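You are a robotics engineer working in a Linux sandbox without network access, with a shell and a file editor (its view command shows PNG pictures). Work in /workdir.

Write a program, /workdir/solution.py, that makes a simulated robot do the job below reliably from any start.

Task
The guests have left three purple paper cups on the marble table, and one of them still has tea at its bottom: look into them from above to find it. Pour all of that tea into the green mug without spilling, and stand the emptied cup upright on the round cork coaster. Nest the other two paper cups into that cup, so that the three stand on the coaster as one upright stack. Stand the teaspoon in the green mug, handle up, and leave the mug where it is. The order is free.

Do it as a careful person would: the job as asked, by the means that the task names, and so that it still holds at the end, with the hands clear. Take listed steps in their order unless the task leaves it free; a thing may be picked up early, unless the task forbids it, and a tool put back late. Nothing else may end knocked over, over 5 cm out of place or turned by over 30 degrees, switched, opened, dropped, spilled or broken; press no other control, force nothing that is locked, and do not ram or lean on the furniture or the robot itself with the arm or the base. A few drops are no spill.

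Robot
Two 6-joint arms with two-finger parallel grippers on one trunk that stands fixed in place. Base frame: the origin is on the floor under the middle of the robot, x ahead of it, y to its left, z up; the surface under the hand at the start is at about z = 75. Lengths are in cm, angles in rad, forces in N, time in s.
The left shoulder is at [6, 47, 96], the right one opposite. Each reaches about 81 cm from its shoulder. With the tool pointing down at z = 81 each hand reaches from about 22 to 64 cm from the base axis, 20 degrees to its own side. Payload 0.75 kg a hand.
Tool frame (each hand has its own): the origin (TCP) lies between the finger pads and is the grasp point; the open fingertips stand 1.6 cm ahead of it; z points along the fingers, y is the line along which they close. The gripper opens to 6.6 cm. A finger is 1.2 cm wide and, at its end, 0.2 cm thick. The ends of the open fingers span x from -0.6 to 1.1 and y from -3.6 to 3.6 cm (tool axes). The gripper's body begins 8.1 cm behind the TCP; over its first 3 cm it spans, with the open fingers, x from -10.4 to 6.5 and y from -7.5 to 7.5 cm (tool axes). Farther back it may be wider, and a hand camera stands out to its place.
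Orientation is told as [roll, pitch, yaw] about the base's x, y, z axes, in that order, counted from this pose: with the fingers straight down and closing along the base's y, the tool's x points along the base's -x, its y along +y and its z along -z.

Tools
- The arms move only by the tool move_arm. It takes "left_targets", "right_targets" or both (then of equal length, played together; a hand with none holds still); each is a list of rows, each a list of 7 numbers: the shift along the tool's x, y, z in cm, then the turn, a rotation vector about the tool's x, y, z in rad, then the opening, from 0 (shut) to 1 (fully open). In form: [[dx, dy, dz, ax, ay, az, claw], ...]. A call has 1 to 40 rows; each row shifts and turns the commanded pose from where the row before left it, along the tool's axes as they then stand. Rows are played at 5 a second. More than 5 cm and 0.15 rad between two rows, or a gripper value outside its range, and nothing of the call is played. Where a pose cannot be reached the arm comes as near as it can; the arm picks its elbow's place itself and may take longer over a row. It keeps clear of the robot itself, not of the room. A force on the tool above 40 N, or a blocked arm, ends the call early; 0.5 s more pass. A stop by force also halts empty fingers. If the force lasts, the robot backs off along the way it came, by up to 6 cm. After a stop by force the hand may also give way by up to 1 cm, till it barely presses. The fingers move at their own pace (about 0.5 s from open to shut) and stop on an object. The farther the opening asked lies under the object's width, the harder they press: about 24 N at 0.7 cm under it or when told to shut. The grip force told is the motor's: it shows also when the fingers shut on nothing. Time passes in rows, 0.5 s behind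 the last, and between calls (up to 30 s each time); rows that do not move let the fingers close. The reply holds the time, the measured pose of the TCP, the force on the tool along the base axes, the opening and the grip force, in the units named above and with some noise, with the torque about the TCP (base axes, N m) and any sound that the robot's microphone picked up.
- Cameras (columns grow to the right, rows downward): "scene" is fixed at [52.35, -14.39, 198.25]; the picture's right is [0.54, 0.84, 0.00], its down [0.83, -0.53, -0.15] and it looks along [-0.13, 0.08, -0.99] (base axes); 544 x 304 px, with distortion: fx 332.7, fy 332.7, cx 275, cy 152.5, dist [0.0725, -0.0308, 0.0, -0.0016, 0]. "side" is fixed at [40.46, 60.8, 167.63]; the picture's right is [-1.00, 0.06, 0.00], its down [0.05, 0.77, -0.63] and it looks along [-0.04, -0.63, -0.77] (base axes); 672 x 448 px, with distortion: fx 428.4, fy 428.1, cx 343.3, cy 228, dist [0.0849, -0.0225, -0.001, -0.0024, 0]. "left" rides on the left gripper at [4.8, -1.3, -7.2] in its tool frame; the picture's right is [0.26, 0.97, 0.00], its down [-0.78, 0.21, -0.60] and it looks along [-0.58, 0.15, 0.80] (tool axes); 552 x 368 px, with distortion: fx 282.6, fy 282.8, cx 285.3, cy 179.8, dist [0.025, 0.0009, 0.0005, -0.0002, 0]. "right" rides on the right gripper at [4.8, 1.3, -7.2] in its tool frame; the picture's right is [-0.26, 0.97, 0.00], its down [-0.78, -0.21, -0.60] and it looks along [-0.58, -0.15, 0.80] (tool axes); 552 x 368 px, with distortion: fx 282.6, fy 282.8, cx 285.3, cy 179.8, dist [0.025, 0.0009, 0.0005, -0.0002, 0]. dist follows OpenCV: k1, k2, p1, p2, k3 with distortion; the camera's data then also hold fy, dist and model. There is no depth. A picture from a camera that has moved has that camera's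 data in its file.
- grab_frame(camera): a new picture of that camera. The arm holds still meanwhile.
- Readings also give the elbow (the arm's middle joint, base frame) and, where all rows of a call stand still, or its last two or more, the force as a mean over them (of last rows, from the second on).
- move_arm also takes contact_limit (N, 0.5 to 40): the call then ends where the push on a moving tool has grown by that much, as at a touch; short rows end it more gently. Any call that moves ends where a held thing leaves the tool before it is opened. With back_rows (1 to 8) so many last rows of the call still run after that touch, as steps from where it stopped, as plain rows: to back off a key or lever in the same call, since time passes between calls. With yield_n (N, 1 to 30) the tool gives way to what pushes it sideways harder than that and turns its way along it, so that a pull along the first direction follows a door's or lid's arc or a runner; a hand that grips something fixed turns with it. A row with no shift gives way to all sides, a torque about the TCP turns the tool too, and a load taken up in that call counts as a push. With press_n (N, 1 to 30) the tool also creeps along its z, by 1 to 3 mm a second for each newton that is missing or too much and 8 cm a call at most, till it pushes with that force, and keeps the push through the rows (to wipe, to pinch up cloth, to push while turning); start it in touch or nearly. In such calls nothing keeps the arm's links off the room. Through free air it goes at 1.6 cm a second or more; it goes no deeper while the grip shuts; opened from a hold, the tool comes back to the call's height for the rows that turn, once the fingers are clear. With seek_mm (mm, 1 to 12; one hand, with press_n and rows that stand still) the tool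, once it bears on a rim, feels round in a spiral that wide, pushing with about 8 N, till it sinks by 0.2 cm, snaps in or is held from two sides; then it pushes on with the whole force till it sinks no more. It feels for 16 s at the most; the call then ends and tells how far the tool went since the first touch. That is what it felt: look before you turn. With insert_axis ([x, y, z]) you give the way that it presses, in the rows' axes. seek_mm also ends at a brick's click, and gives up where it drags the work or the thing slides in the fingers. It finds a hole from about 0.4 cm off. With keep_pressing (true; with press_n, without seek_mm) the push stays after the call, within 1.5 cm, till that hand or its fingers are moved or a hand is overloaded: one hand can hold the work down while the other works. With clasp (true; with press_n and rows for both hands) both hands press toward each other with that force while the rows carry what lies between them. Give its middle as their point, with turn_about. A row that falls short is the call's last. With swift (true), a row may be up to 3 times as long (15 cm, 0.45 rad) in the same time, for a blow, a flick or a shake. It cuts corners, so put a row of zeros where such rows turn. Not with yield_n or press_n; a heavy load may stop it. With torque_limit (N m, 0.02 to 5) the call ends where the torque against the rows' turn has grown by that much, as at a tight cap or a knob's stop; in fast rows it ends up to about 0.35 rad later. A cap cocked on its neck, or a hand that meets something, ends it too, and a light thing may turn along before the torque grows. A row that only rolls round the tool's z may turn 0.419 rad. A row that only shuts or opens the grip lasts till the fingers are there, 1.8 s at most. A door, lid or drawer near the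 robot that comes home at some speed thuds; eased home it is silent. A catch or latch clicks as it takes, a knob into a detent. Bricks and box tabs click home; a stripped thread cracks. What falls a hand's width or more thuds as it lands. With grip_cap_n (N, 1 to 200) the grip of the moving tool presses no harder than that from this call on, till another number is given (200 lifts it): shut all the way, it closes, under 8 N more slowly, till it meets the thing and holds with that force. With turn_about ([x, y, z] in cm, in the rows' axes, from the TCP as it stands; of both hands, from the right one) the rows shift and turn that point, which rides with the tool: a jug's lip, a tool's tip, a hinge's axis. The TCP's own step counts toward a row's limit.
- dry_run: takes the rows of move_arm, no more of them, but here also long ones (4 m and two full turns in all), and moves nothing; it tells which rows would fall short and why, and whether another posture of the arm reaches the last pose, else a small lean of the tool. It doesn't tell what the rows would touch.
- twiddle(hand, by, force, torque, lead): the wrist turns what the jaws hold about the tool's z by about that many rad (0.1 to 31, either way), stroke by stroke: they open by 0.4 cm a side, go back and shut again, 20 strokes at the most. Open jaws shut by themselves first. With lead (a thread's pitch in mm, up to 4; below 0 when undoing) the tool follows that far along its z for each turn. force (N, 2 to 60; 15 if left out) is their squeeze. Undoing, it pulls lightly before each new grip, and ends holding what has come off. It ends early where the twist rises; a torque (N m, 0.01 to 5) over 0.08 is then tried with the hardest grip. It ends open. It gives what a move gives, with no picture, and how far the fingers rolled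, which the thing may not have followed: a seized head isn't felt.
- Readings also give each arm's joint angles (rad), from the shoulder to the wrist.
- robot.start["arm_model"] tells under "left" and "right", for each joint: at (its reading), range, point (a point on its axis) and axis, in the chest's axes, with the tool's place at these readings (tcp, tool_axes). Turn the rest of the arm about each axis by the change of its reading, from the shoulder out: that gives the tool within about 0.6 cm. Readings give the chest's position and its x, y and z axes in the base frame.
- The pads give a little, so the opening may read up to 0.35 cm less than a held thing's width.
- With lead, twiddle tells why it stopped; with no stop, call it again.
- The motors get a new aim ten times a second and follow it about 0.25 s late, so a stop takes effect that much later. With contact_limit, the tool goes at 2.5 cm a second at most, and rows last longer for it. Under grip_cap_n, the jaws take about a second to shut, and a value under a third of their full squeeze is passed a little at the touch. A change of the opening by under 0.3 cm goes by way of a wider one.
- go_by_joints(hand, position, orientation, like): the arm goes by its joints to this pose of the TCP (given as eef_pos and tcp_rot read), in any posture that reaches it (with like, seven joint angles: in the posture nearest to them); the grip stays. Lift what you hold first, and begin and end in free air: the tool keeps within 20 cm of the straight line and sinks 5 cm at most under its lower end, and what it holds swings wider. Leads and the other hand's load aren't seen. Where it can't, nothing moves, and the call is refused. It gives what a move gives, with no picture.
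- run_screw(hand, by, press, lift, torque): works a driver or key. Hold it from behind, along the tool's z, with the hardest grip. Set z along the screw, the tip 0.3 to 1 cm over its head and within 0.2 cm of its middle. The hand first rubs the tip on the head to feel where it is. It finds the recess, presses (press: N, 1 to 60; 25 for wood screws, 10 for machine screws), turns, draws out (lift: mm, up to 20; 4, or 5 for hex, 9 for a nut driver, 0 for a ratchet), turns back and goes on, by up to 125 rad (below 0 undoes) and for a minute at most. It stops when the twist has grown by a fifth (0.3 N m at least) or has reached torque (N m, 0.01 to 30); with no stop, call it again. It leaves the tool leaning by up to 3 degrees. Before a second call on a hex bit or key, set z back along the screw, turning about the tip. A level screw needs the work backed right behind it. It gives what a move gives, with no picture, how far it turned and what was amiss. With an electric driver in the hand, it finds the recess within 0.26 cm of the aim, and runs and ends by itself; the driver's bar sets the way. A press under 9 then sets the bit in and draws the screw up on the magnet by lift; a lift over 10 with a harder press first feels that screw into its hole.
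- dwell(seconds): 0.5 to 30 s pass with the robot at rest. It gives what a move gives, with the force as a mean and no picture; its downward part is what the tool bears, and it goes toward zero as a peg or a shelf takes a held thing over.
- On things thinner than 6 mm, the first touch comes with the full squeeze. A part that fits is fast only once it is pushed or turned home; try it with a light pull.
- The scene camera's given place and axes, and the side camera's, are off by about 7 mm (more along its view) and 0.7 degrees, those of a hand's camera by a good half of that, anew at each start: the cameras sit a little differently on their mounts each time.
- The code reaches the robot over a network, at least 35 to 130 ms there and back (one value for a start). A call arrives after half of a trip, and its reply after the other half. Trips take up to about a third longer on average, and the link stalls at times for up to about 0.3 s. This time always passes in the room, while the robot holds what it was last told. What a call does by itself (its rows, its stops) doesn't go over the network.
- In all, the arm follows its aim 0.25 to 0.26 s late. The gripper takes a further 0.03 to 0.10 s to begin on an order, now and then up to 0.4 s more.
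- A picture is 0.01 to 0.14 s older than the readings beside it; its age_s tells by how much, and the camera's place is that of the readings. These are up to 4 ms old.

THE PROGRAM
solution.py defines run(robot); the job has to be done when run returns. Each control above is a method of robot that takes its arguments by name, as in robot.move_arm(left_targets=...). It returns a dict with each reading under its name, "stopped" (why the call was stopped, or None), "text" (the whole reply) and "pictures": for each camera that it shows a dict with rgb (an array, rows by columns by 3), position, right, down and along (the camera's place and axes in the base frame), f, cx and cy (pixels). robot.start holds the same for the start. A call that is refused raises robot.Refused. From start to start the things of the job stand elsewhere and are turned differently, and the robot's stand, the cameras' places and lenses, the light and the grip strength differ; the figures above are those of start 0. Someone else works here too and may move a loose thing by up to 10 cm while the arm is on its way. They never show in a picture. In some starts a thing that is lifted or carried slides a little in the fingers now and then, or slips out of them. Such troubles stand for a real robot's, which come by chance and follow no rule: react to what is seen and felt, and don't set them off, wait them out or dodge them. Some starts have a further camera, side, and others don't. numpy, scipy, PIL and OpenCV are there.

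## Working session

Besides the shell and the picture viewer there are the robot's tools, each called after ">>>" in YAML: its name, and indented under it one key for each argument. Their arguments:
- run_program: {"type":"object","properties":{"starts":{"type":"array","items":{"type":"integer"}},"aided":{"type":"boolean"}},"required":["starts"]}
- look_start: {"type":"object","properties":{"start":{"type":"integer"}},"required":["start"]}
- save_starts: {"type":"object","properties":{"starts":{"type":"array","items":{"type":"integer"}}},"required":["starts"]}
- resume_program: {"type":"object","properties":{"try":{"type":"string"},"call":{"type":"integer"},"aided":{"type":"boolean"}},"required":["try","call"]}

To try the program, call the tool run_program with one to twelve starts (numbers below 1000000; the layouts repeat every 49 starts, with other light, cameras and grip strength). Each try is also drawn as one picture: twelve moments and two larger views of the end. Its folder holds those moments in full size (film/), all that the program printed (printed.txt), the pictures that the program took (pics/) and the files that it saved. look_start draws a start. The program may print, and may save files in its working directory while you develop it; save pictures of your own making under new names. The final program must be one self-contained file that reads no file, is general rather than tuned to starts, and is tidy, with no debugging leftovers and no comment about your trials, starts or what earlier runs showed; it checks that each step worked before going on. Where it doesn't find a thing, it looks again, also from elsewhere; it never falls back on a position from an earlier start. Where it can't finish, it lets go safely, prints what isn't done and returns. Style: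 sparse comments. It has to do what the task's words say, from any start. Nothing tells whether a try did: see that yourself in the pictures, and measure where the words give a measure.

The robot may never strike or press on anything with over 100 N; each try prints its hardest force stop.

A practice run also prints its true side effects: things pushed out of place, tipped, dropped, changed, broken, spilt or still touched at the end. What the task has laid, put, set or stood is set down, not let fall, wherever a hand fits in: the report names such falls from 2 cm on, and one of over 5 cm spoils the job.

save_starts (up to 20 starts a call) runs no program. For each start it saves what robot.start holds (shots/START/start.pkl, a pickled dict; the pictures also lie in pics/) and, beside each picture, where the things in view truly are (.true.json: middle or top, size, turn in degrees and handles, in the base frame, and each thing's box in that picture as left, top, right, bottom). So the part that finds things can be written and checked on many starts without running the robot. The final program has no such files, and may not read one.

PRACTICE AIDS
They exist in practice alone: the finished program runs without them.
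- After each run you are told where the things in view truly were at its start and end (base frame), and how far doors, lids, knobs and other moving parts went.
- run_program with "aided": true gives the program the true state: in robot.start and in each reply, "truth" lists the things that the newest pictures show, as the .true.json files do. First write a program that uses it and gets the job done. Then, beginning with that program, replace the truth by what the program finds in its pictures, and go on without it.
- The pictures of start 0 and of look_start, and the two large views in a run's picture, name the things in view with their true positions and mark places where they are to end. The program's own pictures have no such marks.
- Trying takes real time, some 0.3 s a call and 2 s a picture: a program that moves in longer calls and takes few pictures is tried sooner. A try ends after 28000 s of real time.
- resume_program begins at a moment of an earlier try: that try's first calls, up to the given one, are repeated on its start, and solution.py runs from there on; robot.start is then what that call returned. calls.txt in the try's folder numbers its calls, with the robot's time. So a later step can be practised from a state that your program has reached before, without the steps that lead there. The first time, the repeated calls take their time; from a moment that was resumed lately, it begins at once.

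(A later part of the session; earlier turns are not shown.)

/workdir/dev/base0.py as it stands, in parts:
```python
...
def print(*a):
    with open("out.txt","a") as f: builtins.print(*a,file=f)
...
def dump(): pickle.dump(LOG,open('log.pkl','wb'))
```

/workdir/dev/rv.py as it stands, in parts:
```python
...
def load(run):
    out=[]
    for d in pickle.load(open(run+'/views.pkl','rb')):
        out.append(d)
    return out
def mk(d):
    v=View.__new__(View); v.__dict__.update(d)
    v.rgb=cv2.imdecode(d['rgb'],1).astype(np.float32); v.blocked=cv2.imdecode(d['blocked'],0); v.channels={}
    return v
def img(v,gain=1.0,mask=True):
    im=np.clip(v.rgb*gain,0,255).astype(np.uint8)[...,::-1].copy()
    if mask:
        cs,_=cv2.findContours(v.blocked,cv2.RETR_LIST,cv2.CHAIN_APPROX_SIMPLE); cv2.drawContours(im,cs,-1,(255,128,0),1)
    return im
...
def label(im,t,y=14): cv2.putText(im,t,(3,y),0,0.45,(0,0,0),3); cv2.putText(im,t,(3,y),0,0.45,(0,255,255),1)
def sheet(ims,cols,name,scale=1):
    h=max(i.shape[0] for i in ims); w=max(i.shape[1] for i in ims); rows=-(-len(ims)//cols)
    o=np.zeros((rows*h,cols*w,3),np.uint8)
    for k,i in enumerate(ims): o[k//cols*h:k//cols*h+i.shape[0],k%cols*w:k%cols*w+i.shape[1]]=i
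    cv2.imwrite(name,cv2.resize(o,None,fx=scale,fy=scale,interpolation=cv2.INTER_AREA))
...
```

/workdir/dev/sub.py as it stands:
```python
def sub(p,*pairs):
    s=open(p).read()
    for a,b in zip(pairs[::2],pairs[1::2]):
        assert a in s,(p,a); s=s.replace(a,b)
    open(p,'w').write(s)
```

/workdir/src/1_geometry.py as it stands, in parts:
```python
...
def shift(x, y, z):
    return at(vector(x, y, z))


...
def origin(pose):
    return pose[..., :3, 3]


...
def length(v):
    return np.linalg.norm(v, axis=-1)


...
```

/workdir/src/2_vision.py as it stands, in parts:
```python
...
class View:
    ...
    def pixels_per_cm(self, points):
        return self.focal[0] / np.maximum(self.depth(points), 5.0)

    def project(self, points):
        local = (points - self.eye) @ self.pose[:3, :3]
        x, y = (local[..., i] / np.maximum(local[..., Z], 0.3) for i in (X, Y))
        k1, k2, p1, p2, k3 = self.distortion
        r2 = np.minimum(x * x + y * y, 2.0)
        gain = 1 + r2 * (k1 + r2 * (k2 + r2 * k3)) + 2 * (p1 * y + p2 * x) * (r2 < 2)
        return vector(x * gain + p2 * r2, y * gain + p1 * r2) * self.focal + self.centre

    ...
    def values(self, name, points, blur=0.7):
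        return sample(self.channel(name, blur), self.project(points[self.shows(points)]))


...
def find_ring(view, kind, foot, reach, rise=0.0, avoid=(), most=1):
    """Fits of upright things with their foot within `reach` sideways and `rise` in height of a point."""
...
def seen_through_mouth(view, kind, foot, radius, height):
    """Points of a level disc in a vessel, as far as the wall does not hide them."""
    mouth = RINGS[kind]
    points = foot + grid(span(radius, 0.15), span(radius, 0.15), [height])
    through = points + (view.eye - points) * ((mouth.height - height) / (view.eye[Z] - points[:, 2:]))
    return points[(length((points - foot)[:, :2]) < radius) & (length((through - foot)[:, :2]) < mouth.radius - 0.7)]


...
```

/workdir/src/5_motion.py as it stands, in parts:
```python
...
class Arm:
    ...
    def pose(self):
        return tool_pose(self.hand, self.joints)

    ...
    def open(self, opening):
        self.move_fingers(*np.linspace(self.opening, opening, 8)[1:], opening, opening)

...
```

```bash
cd /workdir && cat > dev/t_inmug.py <<'E'
import sys; sys.path.insert(0,'dev')
from rv import *
D=[]
for run in sorted(sum([glob.glob('runs/%s*'%x) for x in sys.argv[1:]],[])):
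    try: V=load(run)
    except Exception: continue
    for d in V:
        if 'inspect' in d['why'] and 'look_at' in d['why']:
            foot=[f for k,f,b in d['things'] if k=='mug']
            if not foot or length((origin(d['pose'])-foot[0])[:2])>8: continue
            sp=[t for t in d['truth'] if t['name']=='teaspoon' and 'tilt' in t]
            if not sp: continue
            d['run']=run[5:]; d['foot']=foot[0]; d['has']=sp[0]['tilt']>40; D.append(d)
pickle.dump(D,open('v/inmug.pkl','wb')); print(len(D),sum(d['has'] for d in D))
E
python3 dev/t_inmug.py 009 01; cat > dev/t_inmug2.py <<'E'
import sys; sys.path.insert(0,'dev')
from rv import *
D=pickle.load(open('v/inmug.pkl','rb')); R=[]
for d in D:
    view=mk(d); fits=find_ring(view,'mug',d['foot'],2.0,0.5); foot=origin(fits[0].pose@shift(0,0,9.4))-[0,0,9.4]
    tea = seen_through_mouth(view, "mug", foot, 2.7, 3.5)
    grey = (view.values("red", tea) < 1.3) & (view.values("light", tea) > 25) & (view.values("glare", tea) < 170)
    c=view.project(foot+[0,0,9.4]); r=int(7*view.pixels_per_cm(foot+[0,0,9.4]))
    im=cv2.resize(cv2.getRectSubPix(img(view,1.2,False),(2*r,2*r),tuple(map(float,c))),(260,260),interpolation=cv2.INTER_CUBIC); label(im,'%s %d %d'%(d['run'],d['n'],grey.sum()))
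    R.append((d['has'],grey.sum(),im))
P=sorted([r for r in R if r[0]],key=lambda r:r[1]); N=sorted([r for r in R if not r[0]],key=lambda r:-r[1])
print([int(r[1]) for r in P]); print([int(r[1]) for r in N])
sheet([r[2] for r in P[:18]+N[:6]],6,'v/a.png')
E
python3 dev/t_inmug2.py
```

```text
120 57Traceback (most recent call last):
  File "/workdir/dev/t_inmug2.py", line 5, in <module>
    view=mk(d); fits=find_ring(view,'mug',d['foot'],2.0,0.5); foot=origin(fits[0].pose@shift(0,0,9.4))-[0,0,9.4]
                                                                          ~~~~^^^
IndexError: list index out of range
```

View /workdir/v/a.png

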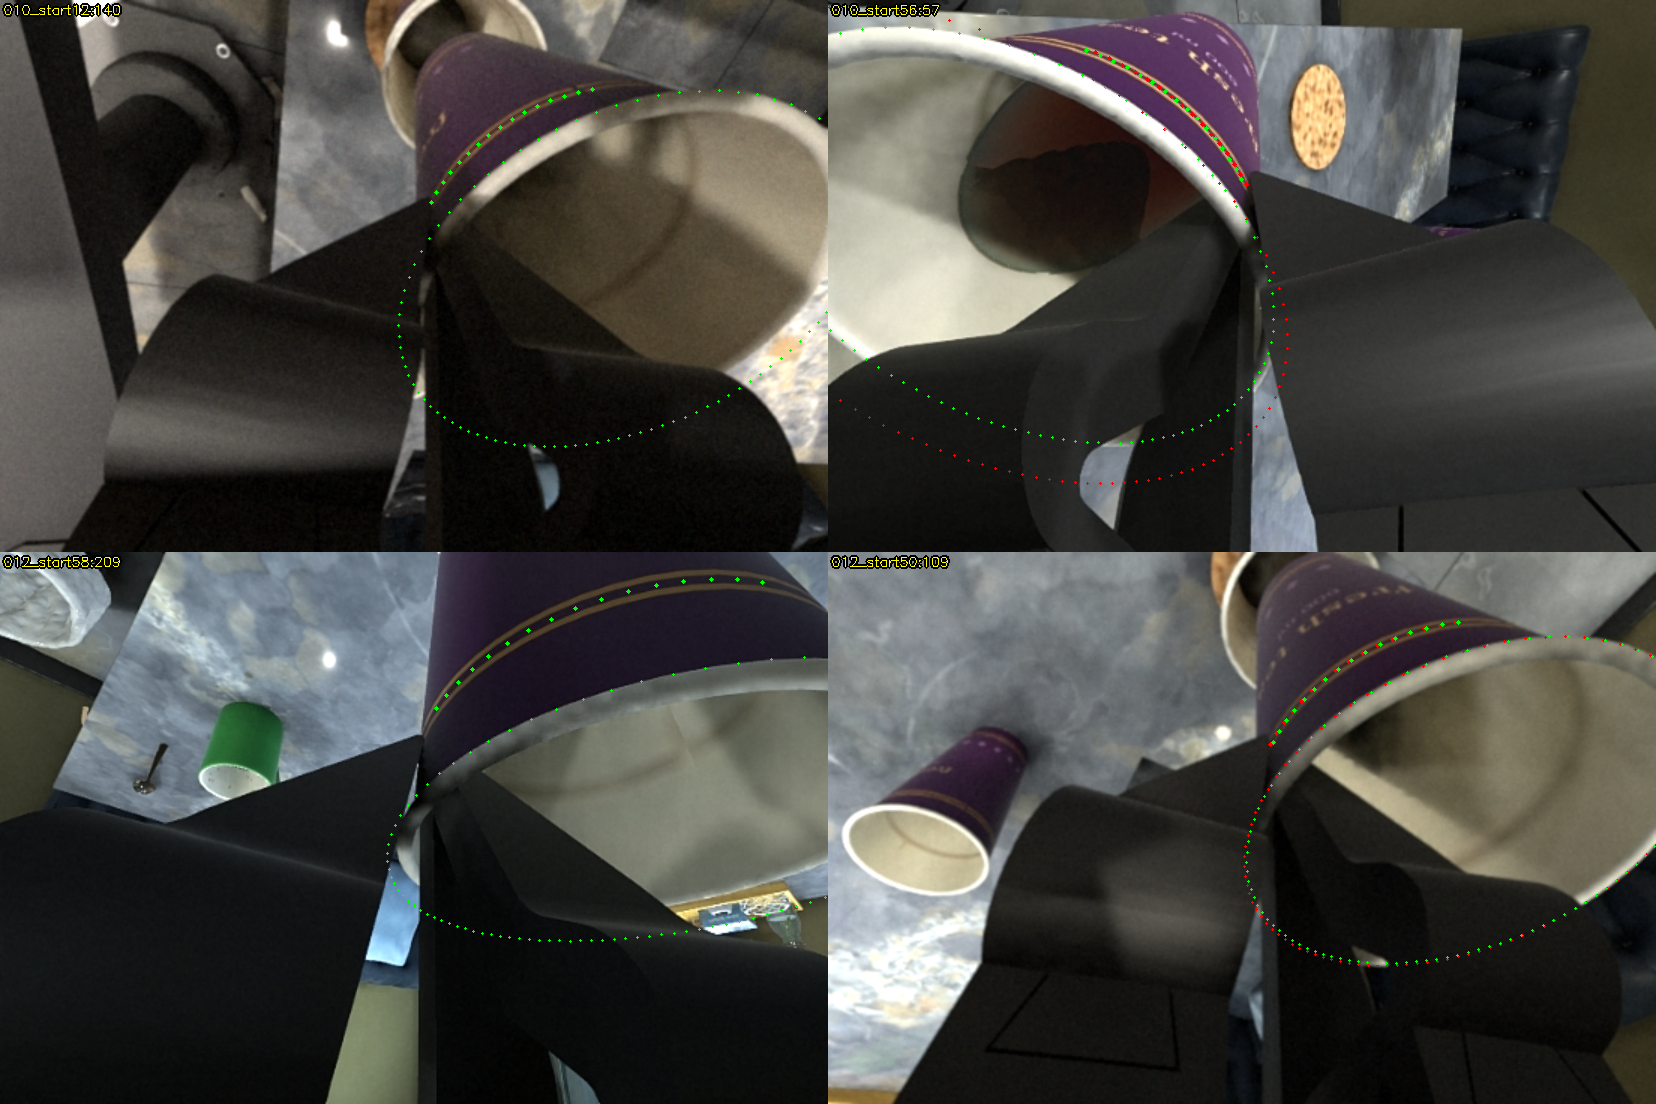

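```bash
cd /workdir && cat dev/t_inmug2.py && cat dev/t_inmug.py && grep -n "def shows_handle_in_tea" -A32 src/2_vision.py && grep -n "has_spoon" -r src
```

```text
import sys; sys.path.insert(0,'dev')
from rv import *
D=pickle.load(open('v/inmug.pkl','rb')); R=[]
for d in D:
    view=mk(d); fits=find_ring(view,'mug',d['foot'],2.0,0.5); foot=origin(fits[0].pose@shift(0,0,9.4))-[0,0,9.4]
    tea = seen_through_mouth(view, "mug", foot, 2.7, 3.5)
    grey = (view.values("red", tea) < 1.3) & (view.values("light", tea) > 25) & (view.values("glare", tea) < 170)
    c=view.project(foot+[0,0,9.4]); r=int(7*view.pixels_per_cm(foot+[0,0,9.4]))
    im=cv2.resize(cv2.getRectSubPix(img(view,1.2,False),(2*r,2*r),tuple(map(float,c))),(260,260),interpolation=cv2.INTER_CUBIC); label(im,'%s %d %d'%(d['run'],d['n'],grey.sum()))
    R.append((d['has'],grey.sum(),im))
P=sorted([r for r in R if r[0]],key=lambda r:r[1]); N=sorted([r for r in R if not r[0]],key=lambda r:-r[1])
print([int(r[1]) for r in P]); print([int(r[1]) for r in N])
sheet([r[2] for r in P[:18]+N[:6]],6,'v/a.png')
import sys; sys.path.insert(0,'dev')
from rv import *
D=[]
for run in sorted(sum([glob.glob('runs/%s*'%x) for x in sys.argv[1:]],[])):
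    try: V=load(run)
    except Exception: continue
    for d in V:
        if 'inspect' in d['why'] and 'look_at' in d['why']:
            foot=[f for k,f,b in d['things'] if k=='mug']
            if not foot or length((origin(d['pose'])-foot[0])[:2])>8: continue
            sp=[t for t in d['truth'] if t['name']=='teaspoon' and 'tilt' in t]
            if not sp: continue
            d['run']=run[5:]; d['foot']=foot[0]; d['has']=sp[0]['tilt']>40; D.append(d)
pickle.dump(D,open('v/inmug.pkl','wb')); print(len(D),sum(d['has'] for d in D))
255:def shows_handle_in_tea(view, mug_foot):
256-    """Whether something grey, other than a lamp's reflection, cuts into the tea in the mug."""
257-    tea = seen_through_mouth(view, "mug", mug_foot, 2.7, 3.5)
258-    grey = (view.values("red", tea) < 1.3) & (view.values("light", tea) > 25) & (view.values("glare", tea) < 170)
259-    return bool(grey.sum() > 12)
260-
261-
src/9_job.py:101:        if mug.has_spoon or mug.has_tea is False:
src/9_job.py:105:        return self.check_mug if None in (mug.has_tea, mug.has_spoon) else self.spoon.stand_in_mug
src/9_job.py:153:                 "standing the teaspoon in the mug": mug.has_spoon}
src/8_spoon.py:60:        scene.mug.has_spoon = None
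src/8_spoon.py:150:        arm.load = self.scene.mug.has_spoon = None
src/6_scene.py:13:        self.has_tea, self.has_spoon = None, False
src/6_scene.py:42:        spoon = [] if self.has_spoon is False else [Obstacle(xy, 5.5, top + 5)]
src/6_scene.py:253:                if thing.has_spoon is None:
src/6_scene.py:254:                    thing.has_spoon = shows_handle_in_tea(view, thing.foot)
```

```bash
cd /workdir && cat src/6_scene.py src/9_job.py
```

```text
# ---------------------------------------------------------------- looking round

SWEEP = grid([35, 55], [-48, -24, 0, 24, 48], [TABLE])
MOVED_BY_OTHERS = 11.0


class Thing:
    """A round thing that stands upright; a stack of cups is known by its top one. None means not known."""

    def __init__(self, survey, kind):
        self.survey, self.kind = survey, kind
        self.has_tea, self.has_spoon = None, False
        self.count, self.stacked = 1, 0.0
        self.stands_at(np.r_[WORK_AREA.mean(0), TABLE])

    def stands_at(self, foot, doubt=8.0, height_doubt=0.04):
        self.mark = self.survey.add_mark(foot + RINGS[self.kind].height * UP, doubt, height_doubt)

    @property
    def ring(self):
        return self.survey.values[self.mark]

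    @property
    def foot(self):
        return self.ring - RINGS[self.kind].height * UP

    @property
    def body(self):
        radius = RINGS[self.kind].radius + 0.4
        return np.vstack([self.ring + circle(radius, 0.2), self.foot + circle(3.1 if self.kind == "cup" else radius, 0)])

    @property
    def points(self):
        """Points on a cup's wall, in its own axes."""
        return np.vstack([circle(cup_radius(z) + 0.2 * (z == CUP_HEIGHT), z - self.stacked * (z < CUP_HEIGHT), 10)
                          for z in np.linspace(0, CUP_HEIGHT, 7)])

    @property
    def obstacles(self):
        xy, top = self.ring[:2], self.ring[Z] + 0.2
        spoon = [] if self.has_spoon is False else [Obstacle(xy, 5.5, top + 5)]
        return {"cup": [Obstacle(xy, 4.7, top)], "coaster": [],
                "mug": [Obstacle(xy, MUG_RADIUS, top), Obstacle(xy, MUG_HANDLE_REACH, top - 1.0), *spoon]}[self.kind]


class Scene:
    """The robot, and what it knows of the things on the table."""

    def __init__(self, robot):
        self.robot, self.readings = robot, dict(robot.start)
        self.survey = Survey(robot.start)
        self.arms = [Arm(robot, self.readings, self.survey, hand) for hand in SIDE]
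        self.fixed_cameras = [camera for camera in robot.start["pictures"] if camera not in SIDE]
        self.mug, self.coaster = Thing(self.survey, "mug"), Thing(self.survey, "coaster")
        self.things, self.lost = [], [Thing(self.survey, "cup") for _ in range(3)] + [self.mug, self.coaster]
        self.places_on_table = []
        self.postures_seen_from = {hand: [] for hand in SIDE}

    @property
    def cups(self):
        return [thing for thing in self.things if thing.kind == "cup"]

    def other(self, arm):
        return self.arms[1 - self.arms.index(arm)]

    def arms_by_distance(self, point):
        return sorted(self.arms, key=lambda arm: length(point - shoulder(arm.hand)))

    def planner(self, arm, opening, load=None, ignoring=()):
        obstacles = [obstacle for thing in self.things if thing not in ignoring for obstacle in thing.obstacles]
        return Planner(arm.hand, load, opening, self.other(arm), obstacles)

    def travel(self, arm, joints, opening, speed=18.0):
        planner = self.planner(arm, max(opening, arm.opening), arm.load)
        arm.follow(planner.free_path(arm.joints, joints), speed, speed / 30, opening)

    def free_places(self, room, ignoring=None):
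        """Places with this much room round them, between those where things have stood."""
        corners = self.survey.values[np.array(self.places_on_table)][:, :2]
        places = grid(*(np.arange(*limits, 2.0) for limits in WORK_AREA.T), [TABLE])
        obstacles = [Obstacle(thing.foot, MUG_HANDLE_REACH if thing.kind == "mug" else 5.5, np.inf)
                     for thing in self.things if thing is not ignoring]
        return places[(Delaunay(corners).find_simplex(places[:, :2]) >= 0) & (gap(places, obstacles) > room)]

    def aim_camera(self, arm, eyes, target):
        """Postures that show a target above the fingers from these places, and their costs."""
        along = unit(target - eyes)
        poses = at(eyes) @ turn(Z, np.arctan2(along[:, Y], along[:, X])) @ turn(Y, np.arccos(along[:, Z]))
        poses = poses[:, None] @ turn(Z, around(18)) @ turn(X, -0.24) @ inverse(self.survey.mounts[arm.hand])
        postures = joints_for(arm.hand, poses.reshape(-1, 4, 4))
        return postures, self.planner(arm, FULL_OPENING).cost(postures[:, None], need=3.0)

    def park(self, arm, watching=None):
        """Draw a hand, if it is empty, back beside its shoulder, with its camera on a point."""
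        target = np.r_[WORK_AREA.mean(0), TABLE] if watching is None else watching
        postures, cost = self.aim_camera(arm, shoulder(arm.hand) + grid([20, 24], [-6 * SIDE[arm.hand]], [24]), target)
        posture = postures[np.argmin(cost + 0.3 * length(postures - [0, -0.4, 1.6, 0, 1.5, 0]))]
        if arm.load is None and length(posture - arm.joints) > 0.15:
            self.travel(arm, posture, FULL_OPENING)

    def look(self, camera):
        view = View(camera, self.robot.grab_frame(camera=camera)["pictures"][camera])
        self.survey.correct(view)
        for arm in self.arms:
            if arm.hand == camera:
                for shape, side in product(FINGER_SHAPES, (1, -1)):
                    view.block(apply(arm.pose, (shape + [0, arm.opening / 2, 0]) * [1, side, 1]))
            else:
                view.block_balls(*arm_balls(arm.hand, arm.joints, arm.opening))
        return view

    def look_at(self, arm, target, distances, tilts):
        """A hand camera's view of a point from a posture unlike the earlier ones; None if there is none."""
        distance, tilt, heading = grid(distances, tilts, around(12)).T
        eyes = target + distance[:, None] * vector(np.sin(tilt) * np.cos(heading), np.sin(tilt) * np.sin(heading),
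                                                   np.cos(tilt))
        postures, cost = self.aim_camera(arm, eyes, target)
        if arm.load is not None or not np.isfinite(cost).any():
            return None
        earlier = self.postures_seen_from[arm.hand]
        cost += 0.25 * length(postures - arm.joints)
        if earlier:
            novelty = length((postures[:, None] - np.array(earlier)) * [1, 1, 1, 1, 1.5, 0.5]).min(1)
            cost -= 1.2 * np.minimum(novelty, 1.3)
        earlier.append(postures[np.argmin(cost)])
        self.travel(arm, earlier[-1], FULL_OPENING)
        return self.look(arm.hand)

    def unhidden(self, view, thing):
        """The view with all blocked that may hide the thing's ring."""
        reach = length((thing.ring - view.eye)[:2])
        return view.without([apply(arm.pose, arm.load) for arm in self.arms if arm.load is not None]
                            + [other.body for other in self.things if other.ring[Z] > thing.ring[Z] + 0.5
                               and length((other.ring - view.eye)[:2]) < reach + 4])

    def move(self, thing, place):
        """Note that a thing stands near a new place, on the table or, if it is a cup, perhaps on the coaster."""
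        on_coaster = thing.kind == "cup" and self.coaster in self.things and length((place - self.coaster.foot)[:2]) < 8
        thing.stands_at(np.r_[place[:2], TABLE + thing.stacked + COASTER_HEIGHT * on_coaster], 8.0, 0.04 + 0.4 * on_coaster)

    def sight(self, view, thing, leeway=0.0):
        """Whether the view shows the thing, which may have moved by the leeway; None if its place is hidden."""
        ring = RINGS[thing.kind]
        clear = self.unhidden(view, thing)
        missed = False if clear.shows(thing.ring + circle(ring.radius + ring.bead, 0, 24)).mean() > 0.5 else None
        doubt = np.sqrt(np.linalg.eigvalsh(self.survey.forecast(view, thing.mark)[1])[-1])
        rise = min(2 * doubt, 4.0) if view.camera in SIDE else 0.0
        others = [other.foot for other in self.things if other is not thing and "coaster" not in (other.kind, thing.kind)]
        fits = find_ring(clear, thing.kind, thing.foot, min(1 + 4 * doubt, 9) + leeway, rise, others)
        if not fits:
            return missed
        if self.survey.surprise(view, thing.kind, fits[0], thing.mark) > 5:
            if not leeway or fits[0].support < 1.02 - 0.25 * fits[0].seen:
                return missed
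            self.move(thing, origin(fits[0].pose))
        self.survey.add_sighting(view, thing.kind, fits[0], thing.mark)
        return True

    def track(self, thing, views):
        """Sight a thing about where it was or, if no view shows it there, farther off."""
        good_views, missed = [], None
        for view in views:
            seen = self.sight(view, thing, 0.5)
            if seen:
                return True
            if view.camera in self.fixed_cameras or length(thing.ring - view.eye) < 60:
                good_views.append(view)
                missed = missed if seen is None else False
        return any(self.sight(view, thing, MOVED_BY_OTHERS) for view in good_views) or missed

    def sight_all(self, view):
        for thing in sorted(self.things, key=lambda thing: length(view.project(thing.ring) - view.centre)):
            self.sight(view, thing)

    def discover(self, view):
        """Find the lost things, as far as the view shows them."""
        self.sight_all(view)
        for kind in RINGS:
            lost = [thing for thing in self.lost if thing.kind == kind]
            taken = [thing.foot for thing in self.things if (thing.kind == "coaster") == (kind == "coaster")]
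            fits = find_ring(view, kind, np.r_[WORK_AREA.mean(0), TABLE], 80, 0, taken, len(lost)) if lost else []
            for fit in (fit for fit in fits if fit.support > 0.85 and fit.seen > 0.6):
                thing = lost.pop(np.argmin([length(thing.foot - origin(fit.pose)) for thing in lost]))
                self.lost.remove(thing)
                self.things.append(thing)
                self.move(thing, origin(fit.pose))
                self.places_on_table.append(thing.mark)
                self.survey.add_sighting(copy(view), kind, fit, thing.mark)

    def find_lost(self):
        for camera in self.fixed_cameras:
            self.discover(self.look(camera))
        for target in SWEEP:
            arm = self.arms_by_distance(target)[0]
            view = self.look_at(arm, target, [40, 45], [0.2, 0.4, 0.6]) if self.lost else None
            if view:
                self.park(arm)
                self.discover(view)
        if self.lost:
            raise Setback("not found standing: " + ", ".join(thing.kind for thing in self.lost))

    def calibrate(self, arm):
        """Look at the things within reach from unlike postures."""
        near = sorted(self.things, key=lambda thing: length(thing.ring - shoulder(arm.hand)))
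        near = near[:max(2, sum(length(thing.ring - shoulder(arm.hand)) < 62 for thing in near))]
        for i in range(5):
            target = (near[i % len(near)].ring + near[(i + 1) % len(near)].ring) / 2
            view = self.look_at(arm, target, [28, 36, 44], [0.3, 0.6, 0.9])
            if view:
                self.sight_all(view)

    def refresh(self):
        """Follow the things that have been moved; gives those that are not found where they should show."""
        look = cache(self.look)
        return [thing for thing in sorted(self.things, key=lambda thing: thing is self.coaster)
                if not self.covered(thing) and self.track(thing, map(look, [*self.fixed_cameras, *SIDE])) is False]

    def covered(self, thing):
        return thing is self.coaster and any(length((cup.foot - thing.foot)[:2]) < 5 for cup in self.cups)

    def look_again(self):
        for thing in self.refresh():
            self.things.remove(thing)
            self.lost.append(thing)

    def confirm(self, thing, arm):
        """Find a thing anew while an arm keeps still; tells how far it lies from where it was believed to be."""
        before, helper = thing.foot, self.other(arm)
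        seen = self.track(thing, map(self.look, [arm.hand, *self.fixed_cameras, helper.hand]))
        for _ in range(2):
            if seen is False:
                view = self.look_at(helper, thing.ring, [28, 38, 48, 58], [0.4, 0.7, 1.0])
                seen = bool(view and self.track(thing, [view]))
                self.park(helper, thing.ring)
        if seen is False:
            raise Setback(f"the {thing.kind} is no longer where it was")
        return length(thing.foot - before)

    def inspect(self, thing):
        """Look into a vessel from above, to place it exactly and to see what it holds."""
        for arm in 2 * self.arms_by_distance(thing.ring):
            view = self.look_at(arm, thing.ring, [18, 22, 26], [0.05, 0.15, 0.25])
            if not view:
                continue
            seen = self.track(thing, [view])
            if seen:
                self.sight_all(view)
            self.park(arm)
            has_tea = shows_tea(view, thing.kind, thing.foot) if seen else None
            if has_tea is not None:
                thing.has_tea = has_tea
                if thing.has_spoon is None:
                    thing.has_spoon = shows_handle_in_tea(view, thing.foot)
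                return
            self.confirm(thing, arm)
        raise Setback(f"no view into the {thing.kind}")


# ---------------------------------------------------------------- the job

MOST_STEPS, MOST_SETBACKS, ON_COASTER = 45, 8, 1.9


class Job:
    def __init__(self, robot):
        self.scene = Scene(robot)
        self.cups, self.spoon = CupHandler(self.scene), SpoonHandler(self.scene)
        self.uncalibrated = list(self.scene.arms)
        self.tea_cup = None

    def calibrate(self):
        self.scene.calibrate(self.uncalibrated[0])
        self.scene.park(self.uncalibrated.pop(0))

    def find_tea(self):
        for cup in self.scene.cups:
            self.scene.inspect(cup)
        with_tea = [cup for cup in self.scene.cups if cup.has_tea]
        if len(with_tea) != 1:
            raise Setback(f"{len(with_tea)} cups seem to hold tea")
        self.tea_cup = with_tea[0]

    def pour(self):
        scene, cups, mug = self.scene, self.cups, self.scene.mug
        route = cups.fetch(self.tea_cup, pouring_into(mug))
        for step, spin in enumerate(POUR[:, 3]):
            cups.move_to(at(mug.foot) @ route[step], 4.0, spin, 0.7 if step else 0.35)
            cups.check_grip()
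            if step == 1 and scene.confirm(mug, cups.arm) > 1.0:
                raise Setback("the mug has been moved")
        scene.readings.update(scene.robot.dwell(seconds=4))
        self.tea_cup.has_tea = None
        cups.back_off()

    def stand_on_coaster(self):
        cup, coaster = self.tea_cup, self.scene.coaster
        route = self.cups.fetch(cup, standing_on(coaster, cup.stacked + COASTER_HEIGHT))
        self.cups.set_down(at(coaster.foot) @ route[-1])
        self.scene.look_again()

    def on_coaster(self):
        cup, coaster, things = self.tea_cup, self.scene.coaster, self.scene.things
        return cup in things and coaster in things and length((cup.foot - coaster.foot)[:2]) < ON_COASTER

    def check_pour(self):
        self.check_mug()
        self.scene.inspect(self.tea_cup)

    def nest_one(self):
        scene, cups, stack = self.scene, self.cups, self.tea_cup
        cup = cups.cup or min((cup for cup in scene.cups if cup is not stack), key=lambda cup: length(cup.foot - stack.foot))
        route = cups.fetch(cup, lowering_onto(stack, CUP_HEIGHT + 2, CUP_HEIGHT + 1, 11, 6, 2.5))
        cups.move_to(at(stack.foot) @ route[1])
        cups.check_grip()
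        if scene.confirm(stack, cups.arm) > 0.7:
            raise Setback("the stack has been moved")
        for pose in route[2:-1]:
            cups.move_to(at(stack.foot) @ pose)
        fingertips = apply(inverse(cups.grip), grid([-0.6, 1.1], [0], [FINGERTIP]))
        height = max(CUP_HEIGHT - fingertips[:, Z].min() + 0.75, 2.2)
        cups.move_to(at(stack.foot + height * UP) @ turn(Z, heading_of(route[0])), 2.0, within=0.3, corrections=2)
        cups.release(scene.lost)

    def find_lost(self):
        """A missing cup is in the stack if that has grown; else it is searched for like the other things."""
        scene, stack = self.scene, self.tea_cup
        cups = [thing for thing in scene.lost if thing.kind == "cup"]
        if cups and stack in scene.things:
            base = TABLE + COASTER_HEIGHT * self.on_coaster()
            stack.stands_at(np.r_[stack.foot[:2], base + stack.stacked + 1.0], 1.5, 1.5)
            scene.inspect(stack)
            if stack.foot[Z] - base > stack.stacked + 0.7:
                stack.count, stack.stacked = stack.count + 1, stack.foot[Z] - base
                scene.lost.remove(cups[-1])
        if scene.lost:
            scene.find_lost()

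    def next_cup_step(self):
        cup, held = self.tea_cup, self.cups.cup
        if self.scene.lost:
            return self.find_lost
        if self.uncalibrated:
            return self.calibrate
        if cup is None:
            return self.find_tea
        if cup.has_tea:
            return self.pour
        if held in (cup, None) and not self.on_coaster():
            return self.stand_on_coaster
        if cup.has_tea is None:
            return self.check_pour
        return self.nest_one if cup.count < 3 else None

    def check_mug(self):
        self.scene.inspect(self.scene.mug)

    def next_spoon_step(self):
        mug = self.scene.mug
        if mug.has_spoon or mug.has_tea is False:
            return None
        if mug in self.scene.lost:
            return self.find_lost
        return self.check_mug if None in (mug.has_tea, mug.has_spoon) else self.spoon.stand_in_mug

    def take_stock(self):
        """Get the arms clear, see what they still hold and look at the table anew."""
        if self.cups.cup:
            self.cups.recover()
        if self.spoon.arm:
            self.spoon.recover()
        for arm in self.scene.arms:
            if arm.load is None and arm.pose[Z, 3] < TABLE + 22:
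                arm.open(max(arm.opening, 3.2))
                arm.rise(6.0)
            self.scene.park(arm)
        if self.scene.things:
            self.scene.look_again()

    def let_go(self):
        with suppress(Setback):
            self.take_stock()
        with suppress(Setback):
            if self.cups.cup:
                self.cups.put_aside(self.cups.arm)
            if self.spoon.arm:
                self.spoon.put(self.spoon.aside(self.spoon.arm))
            self.take_stock()

    def work_through(self, next_step, step=None):
        """Take step after step till none is left; after too many setbacks, put down what is held."""
        setbacks = 0
        for _ in range(MOST_STEPS):
            step = step or next_step()
            if step is None:
                return
            try:
                step()
                step = None
            except Setback as setback:
                print("Setback:", setback)
                step, setbacks = self.take_stock, setbacks + 1
                if setbacks > MOST_SETBACKS:
                    break
        self.let_go()

    def not_done(self):
        cup, mug = self.tea_cup, self.scene.mug
        parts = {"pouring the tea into the mug": cup and cup.has_tea is False and mug.has_tea,
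                 "standing the emptied cup on the coaster": self.on_coaster(),
                 "nesting the other two cups": cup and cup.count == 3,
                 "standing the teaspoon in the mug": mug.has_spoon}
        return [part for part, done in parts.items() if not done]


def run(robot):
    job = Job(robot)
    job.work_through(job.next_cup_step, job.take_stock)
    job.work_through(job.next_spoon_step)
    if not job.not_done():
        job.work_through(job.next_cup_step, job.take_stock)
    print("Not done: " + "; ".join(job.not_done()) if job.not_done() else "All done.")
```

```bash
cd /workdir && python3 - <<'E'
import sys; sys.path.insert(0,'dev')
from sub import sub
sub('dev/t_inmug2.py',"foot=origin(fits[0].pose@shift(0,0,9.4))-[0,0,9.4]","foot=origin(fits[0].pose@shift(0,0,9.4))-[0,0,9.4] if fits else d['foot']")
E
time python3 dev/t_inmug2.py; sed -n 225,262p src/2_vision.py; cat src/8_spoon.py
```

```text
[0, 0, 0, 0, 0, 0, 1, 38, 39, 39, 40, 40, 41, 41, 41, 43, 44, 46, 46, 47, 47, 47, 47, 47, 48, 48, 49, 50, 51, 51, 53, 53, 54, 55, 55, 55, 58, 58, 59, 61, 62, 63, 66, 67, 69, 69, 70, 71, 71, 74, 77, 78, 79, 83, 83, 85, 86]
[13, 11, 6, 4, 2, 1, 1, 0, 0, 0, 0, 0, 0, 0, 0, 0, 0, 0, 0, 0, 0, 0, 0, 0, 0, 0, 0, 0, 0, 0, 0, 0, 0, 0, 0, 0, 0, 0, 0, 0, 0, 0, 0, 0, 0, 0, 0, 0, 0, 0, 0, 0, 0, 0, 0, 0, 0, 0, 0, 0, 0, 0, 0]


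def find_held_cup(view, tool, expected):
    """The pose in the tool's axes of the cup between the fingers, or None if there is none."""
    lean, depth, sideways = grid(np.arange(-0.3, 0.95, 0.04), np.arange(-1.0, 2.6, 0.12), [-0.2, 0, 0.2]).T
    grips = cup_grip(view.camera, lean, depth) @ shift(0, sideways, 0)
    fits = [refine(view, "cup", tool @ grip, (0.08, 0.15, 0.4, 0.06, 0.012, 1e-3), origin(inverse(grip)))
            for grip in [expected, *grips[np.argsort(-held_cup_scores(view, tool @ grips, 2.0))[:5]]]]
    fit = max(fits, key=lambda fit: held_cup_scores(view, fit.pose, 1.2) * fit.support ** 2)
    pinch = origin(inverse(fit.pose) @ tool @ shift(PAD_MIDDLE, 0, 0))
    if fit.seen < 0.1 or fit.support < 0.7 or pinch[Z] > CUP_HEIGHT + FINGERTIP:
        return None
    return inverse(tool) @ fit.pose @ turn(Z, np.arctan2(-pinch[Y], -pinch[X]))


def seen_through_mouth(view, kind, foot, radius, height):
    """Points of a level disc in a vessel, as far as the wall does not hide them."""
    mouth = RINGS[kind]
    points = foot + grid(span(radius, 0.15), span(radius, 0.15), [height])
    through = points + (view.eye - points) * ((mouth.height - height) / (view.eye[Z] - points[:, 2:]))
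    return points[(length((points - foot)[:, :2]) < radius) & (length((through - foot)[:, :2]) < mouth.radius - 0.7)]


def shows_tea(view, kind, foot):
    """Whether a vessel's floor has the tint of tea against its wall; None if too little of it is seen."""
    floor = view.values("tea", seen_through_mouth(view, kind, foot, 2.1, 1.5), 2.0)
    wall = view.values("tea", foot + circle(RINGS[kind].radius - 0.5, RINGS[kind].height), 2.0)
    return bool(np.median(floor) > 1.25 * np.median(wall)) if len(floor) > 200 and len(wall) else None


def shows_handle_in_tea(view, mug_foot):
    """Whether something grey, other than a lamp's reflection, cuts into the tea in the mug."""
    tea = seen_through_mouth(view, "mug", mug_foot, 2.7, 3.5)
    grey = (view.values("red", tea) < 1.3) & (view.values("light", tea) > 25) & (view.values("glare", tea) < 170)
    return bool(grey.sum() > 12)


# ---------------------------------------------------------------- handling the spoon

def spoon_grip(lean, flip):
    """The spoon's pose in the tool's axes when the fingertips, on the table, hold its handle."""
    tips = shift(-2.5, 0, 0.6 * abs(np.sin(lean))) @ turn(Y, -lean) @ turn(Z, flip) @ turn(X, np.pi)
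    return inverse(tips @ shift(0, 0, -FINGERTIP))


SPOON_GRIPS = [spoon_grip(lean, flip) for lean, flip in product((-0.15, 0.1, 0.25, 0.4, 0.55), (0, np.pi))]
SPOON_OPENING = 3.6


def standing_in(mug):
    """Spoon poses about the mug, shaped (route, step), that lower it bowl first."""
    heading, slant = grid(around(24), [-0.22, 0.0, 0.2]).T
    poses = turn(Z, heading) @ shift(-5 * slant, 0, 1.5) @ turn(Y, np.pi / 2 + slant) @ shift(-SPOON_END, 0, -0.8)
    return Goal(mug, shift(0, 0, [11, 5, 0]) @ poses[:, None], 0.0)


class SpoonHandler:
    """Finds the spoon, takes it by its handle and stands it in the mug."""

    def __init__(self, scene):
        self.scene = scene
        self.arm = self.grip = None

    def finder(self, view, near=None):
        bodies = (thing.body + margin for thing in self.scene.things for margin in circle(1.5, 0, 4))
        return SpoonFinder(view.without(bodies), near)

    def find_near(self, place):
        """The spoon's pose if two close views agree on it, else None."""
        scene, earlier = self.scene, None
        for _ in range(4):
            arm = scene.arms_by_distance(place)[0]
            scene.park(scene.other(arm), scene.mug.ring)
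            view = scene.look_at(arm, place, [24, 28, 33], [0.1, 0.3])
            if view is None:
                return None
            finder = self.finder(view, place)
            spoon = finder.spoons()[0]
            if spoon.score < 0.28:
                return None
            spoon = spoon._replace(pose=finder.fitted(spoon.pose, 2.0).pose)
            if earlier and apart(spoon.pose, earlier.pose, SPOON_POINTS) < 1.5 and spoon.score + earlier.score > 0.7:
                return midway(spoon.pose, earlier.pose)
            earlier, place = spoon, origin(spoon.pose)
        return None

    def find(self):
        """Look closely at the likeliest places, then at the whole table."""
        scene = self.scene
        for arm in scene.arms:
            scene.park(arm, scene.mug.ring)
        guesses = [spoon for camera in scene.fixed_cameras for spoon in self.finder(scene.look(camera)).spoons()[:2]]
        for place in [origin(spoon.pose) for spoon in sorted(guesses, key=lambda spoon: -spoon.score)] + list(SWEEP):
            pose = self.find_near(place)
            if pose is not None:
                return pose
        scene.mug.has_spoon = None
        raise Setback("the teaspoon is not found")

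    def aside(self, arm):
        """The goal of laying the spoon on a free place of the table, best so that an arm can take it on to the mug."""
        mug = self.scene.mug
        goal = spread_over(lowering_onto(mug, 5.0, 0.5), self.scene.free_places(7.0), arm)
        onward = [self.grasp_costs(arm, grip, at(mug.foot) @ goal.routes[:, -1], need=1.5) for grip in SPOON_GRIPS
                  if np.isfinite(self.route_costs(arm, grip, standing_in(mug))[1]).any()]
        return goal._replace(penalty=goal.penalty + np.min(onward, 0, initial=20))

    def grasp_costs(self, arm, grips, spoons, need=0.5):
        postures = joints_for(arm.hand, raised((spoons @ inverse(grips))[:, None], [6, need]))
        return self.scene.planner(arm, SPOON_OPENING).cost(postures, need)

    def route_costs(self, arm, grip, goal):
        """The first posture and the cost of each of a goal's routes."""
        postures = joints_for(arm.hand, at(goal.thing.foot) @ goal.routes @ inverse(grip))
        return postures[:, 0], self.scene.planner(arm, SPOON_OPENING).cost(postures, need=0.5) + goal.penalty

    def plan_grasp(self, spoon, goal):
        """The arm and grip that suit both the spoon's place and its goal, or None."""
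        grasps = list(product(self.scene.arms, SPOON_GRIPS))
        costs = [self.grasp_costs(arm, grip[None], spoon)[0] + grip[Z, X] ** 2
                 + self.route_costs(arm, grip, goal)[1].min(initial=np.inf) for arm, grip in grasps]
        return next((grasps[i] for i in cheapest(np.array(costs))), None)

    def handle_seen(self, arm, spoon):
        """The spoon's pose, made good by a look between the fingers."""
        found = SpoonFinder(self.scene.look(arm.hand), origin(spoon), 12).fitted(spoon, 0.6)
        if found.score < 5:
            raise Setback("the teaspoon is no longer where it was")
        return found.pose

    def check_grip(self):
        if not 0.3 < self.arm.opening < 1.3:
            raise Setback("the teaspoon's handle is not in the fingers")

    def pick(self, *goals):
        """Take the spoon with a grip that suits the first goal that can be reached."""
        scene, spoon = self.scene, self.find()
        scene.refresh()
        plan = next(filter(None, (self.plan_grasp(spoon, goal) for goal in goals)), None)
        if plan is None:
            raise Setback("the teaspoon is out of reach")
        arm, grip = plan
        scene.park(scene.other(arm), scene.mug.ring)
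        scene.travel(arm, joints_for(arm.hand, raised(spoon @ inverse(grip), 6)), SPOON_OPENING)
        for height in (2.5, 1.0):
            pose = raised(spoon @ inverse(grip), height)
            arm.move_straight(pose, 4)
            arm.settle(pose, 0.25)
            spoon = self.handle_seen(arm, spoon)
        arm.feel_down((spoon @ inverse(grip))[Z, 3])
        arm.shut()
        self.arm, self.grip, arm.load = arm, grip, apply(grip, SPOON_POINTS)
        self.check_grip()
        arm.rise(3.0)
        self.check_grip()

    def bring(self, goal):
        """Carry the spoon to the beginning of one of a goal's routes and give that route; None if out of reach."""
        scene, arm = self.scene, self.arm
        for _ in range(5):
            scene.refresh()
            postures, cost = self.route_costs(arm, self.grip, goal)
            if not np.isfinite(cost).any():
                return None
            best = np.argmin(cost + 0.3 * length(postures - arm.joints))
            scene.travel(arm, postures[best], 0.0, speed=12)
            self.check_grip()
            if scene.confirm(goal.thing, arm) < 0.7:
                return at(goal.thing.foot) @ goal.routes[best]
        raise Setback(f"the {goal.thing.kind} does not stay where it is seen")

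    def put(self, goal):
        """Take the spoon to a goal and let go of it; False if out of reach."""
        arm, route = self.arm, self.bring(goal)
        if route is None:
            return False
        for pose in route @ inverse(self.grip):
            arm.move_straight(pose, 4)
            arm.settle(pose, 0.3, origin(self.grip @ shift(SPOON_END, 0, 0)))
        self.release()
        arm.move_straight(raised(arm.pose @ shift(0, 0, -4), 2), 3)
        arm.rise(4.0)
        return True

    def release(self):
        arm, self.arm = self.arm, None
        arm.load = self.scene.mug.has_spoon = None
        arm.open(SPOON_OPENING)

    def stand_in_mug(self):
        """Stand the spoon in the mug, or pass it on by way of the table."""
        goal = standing_in(self.scene.mug)
        aside = self.aside(self.scene.arms_by_distance(goal.thing.foot)[0])
        if self.arm is None:
            self.pick(goal, aside)
        if not (self.put(goal) or self.put(aside)):
            raise Setback("no place for the teaspoon is within reach")

    def recover(self):
        try:
            self.check_grip()
            self.arm.rise(11.0)
        except Setback:
            self.release()


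real	0m8.334s
user	0m7.622s
sys	0m0.760s
```

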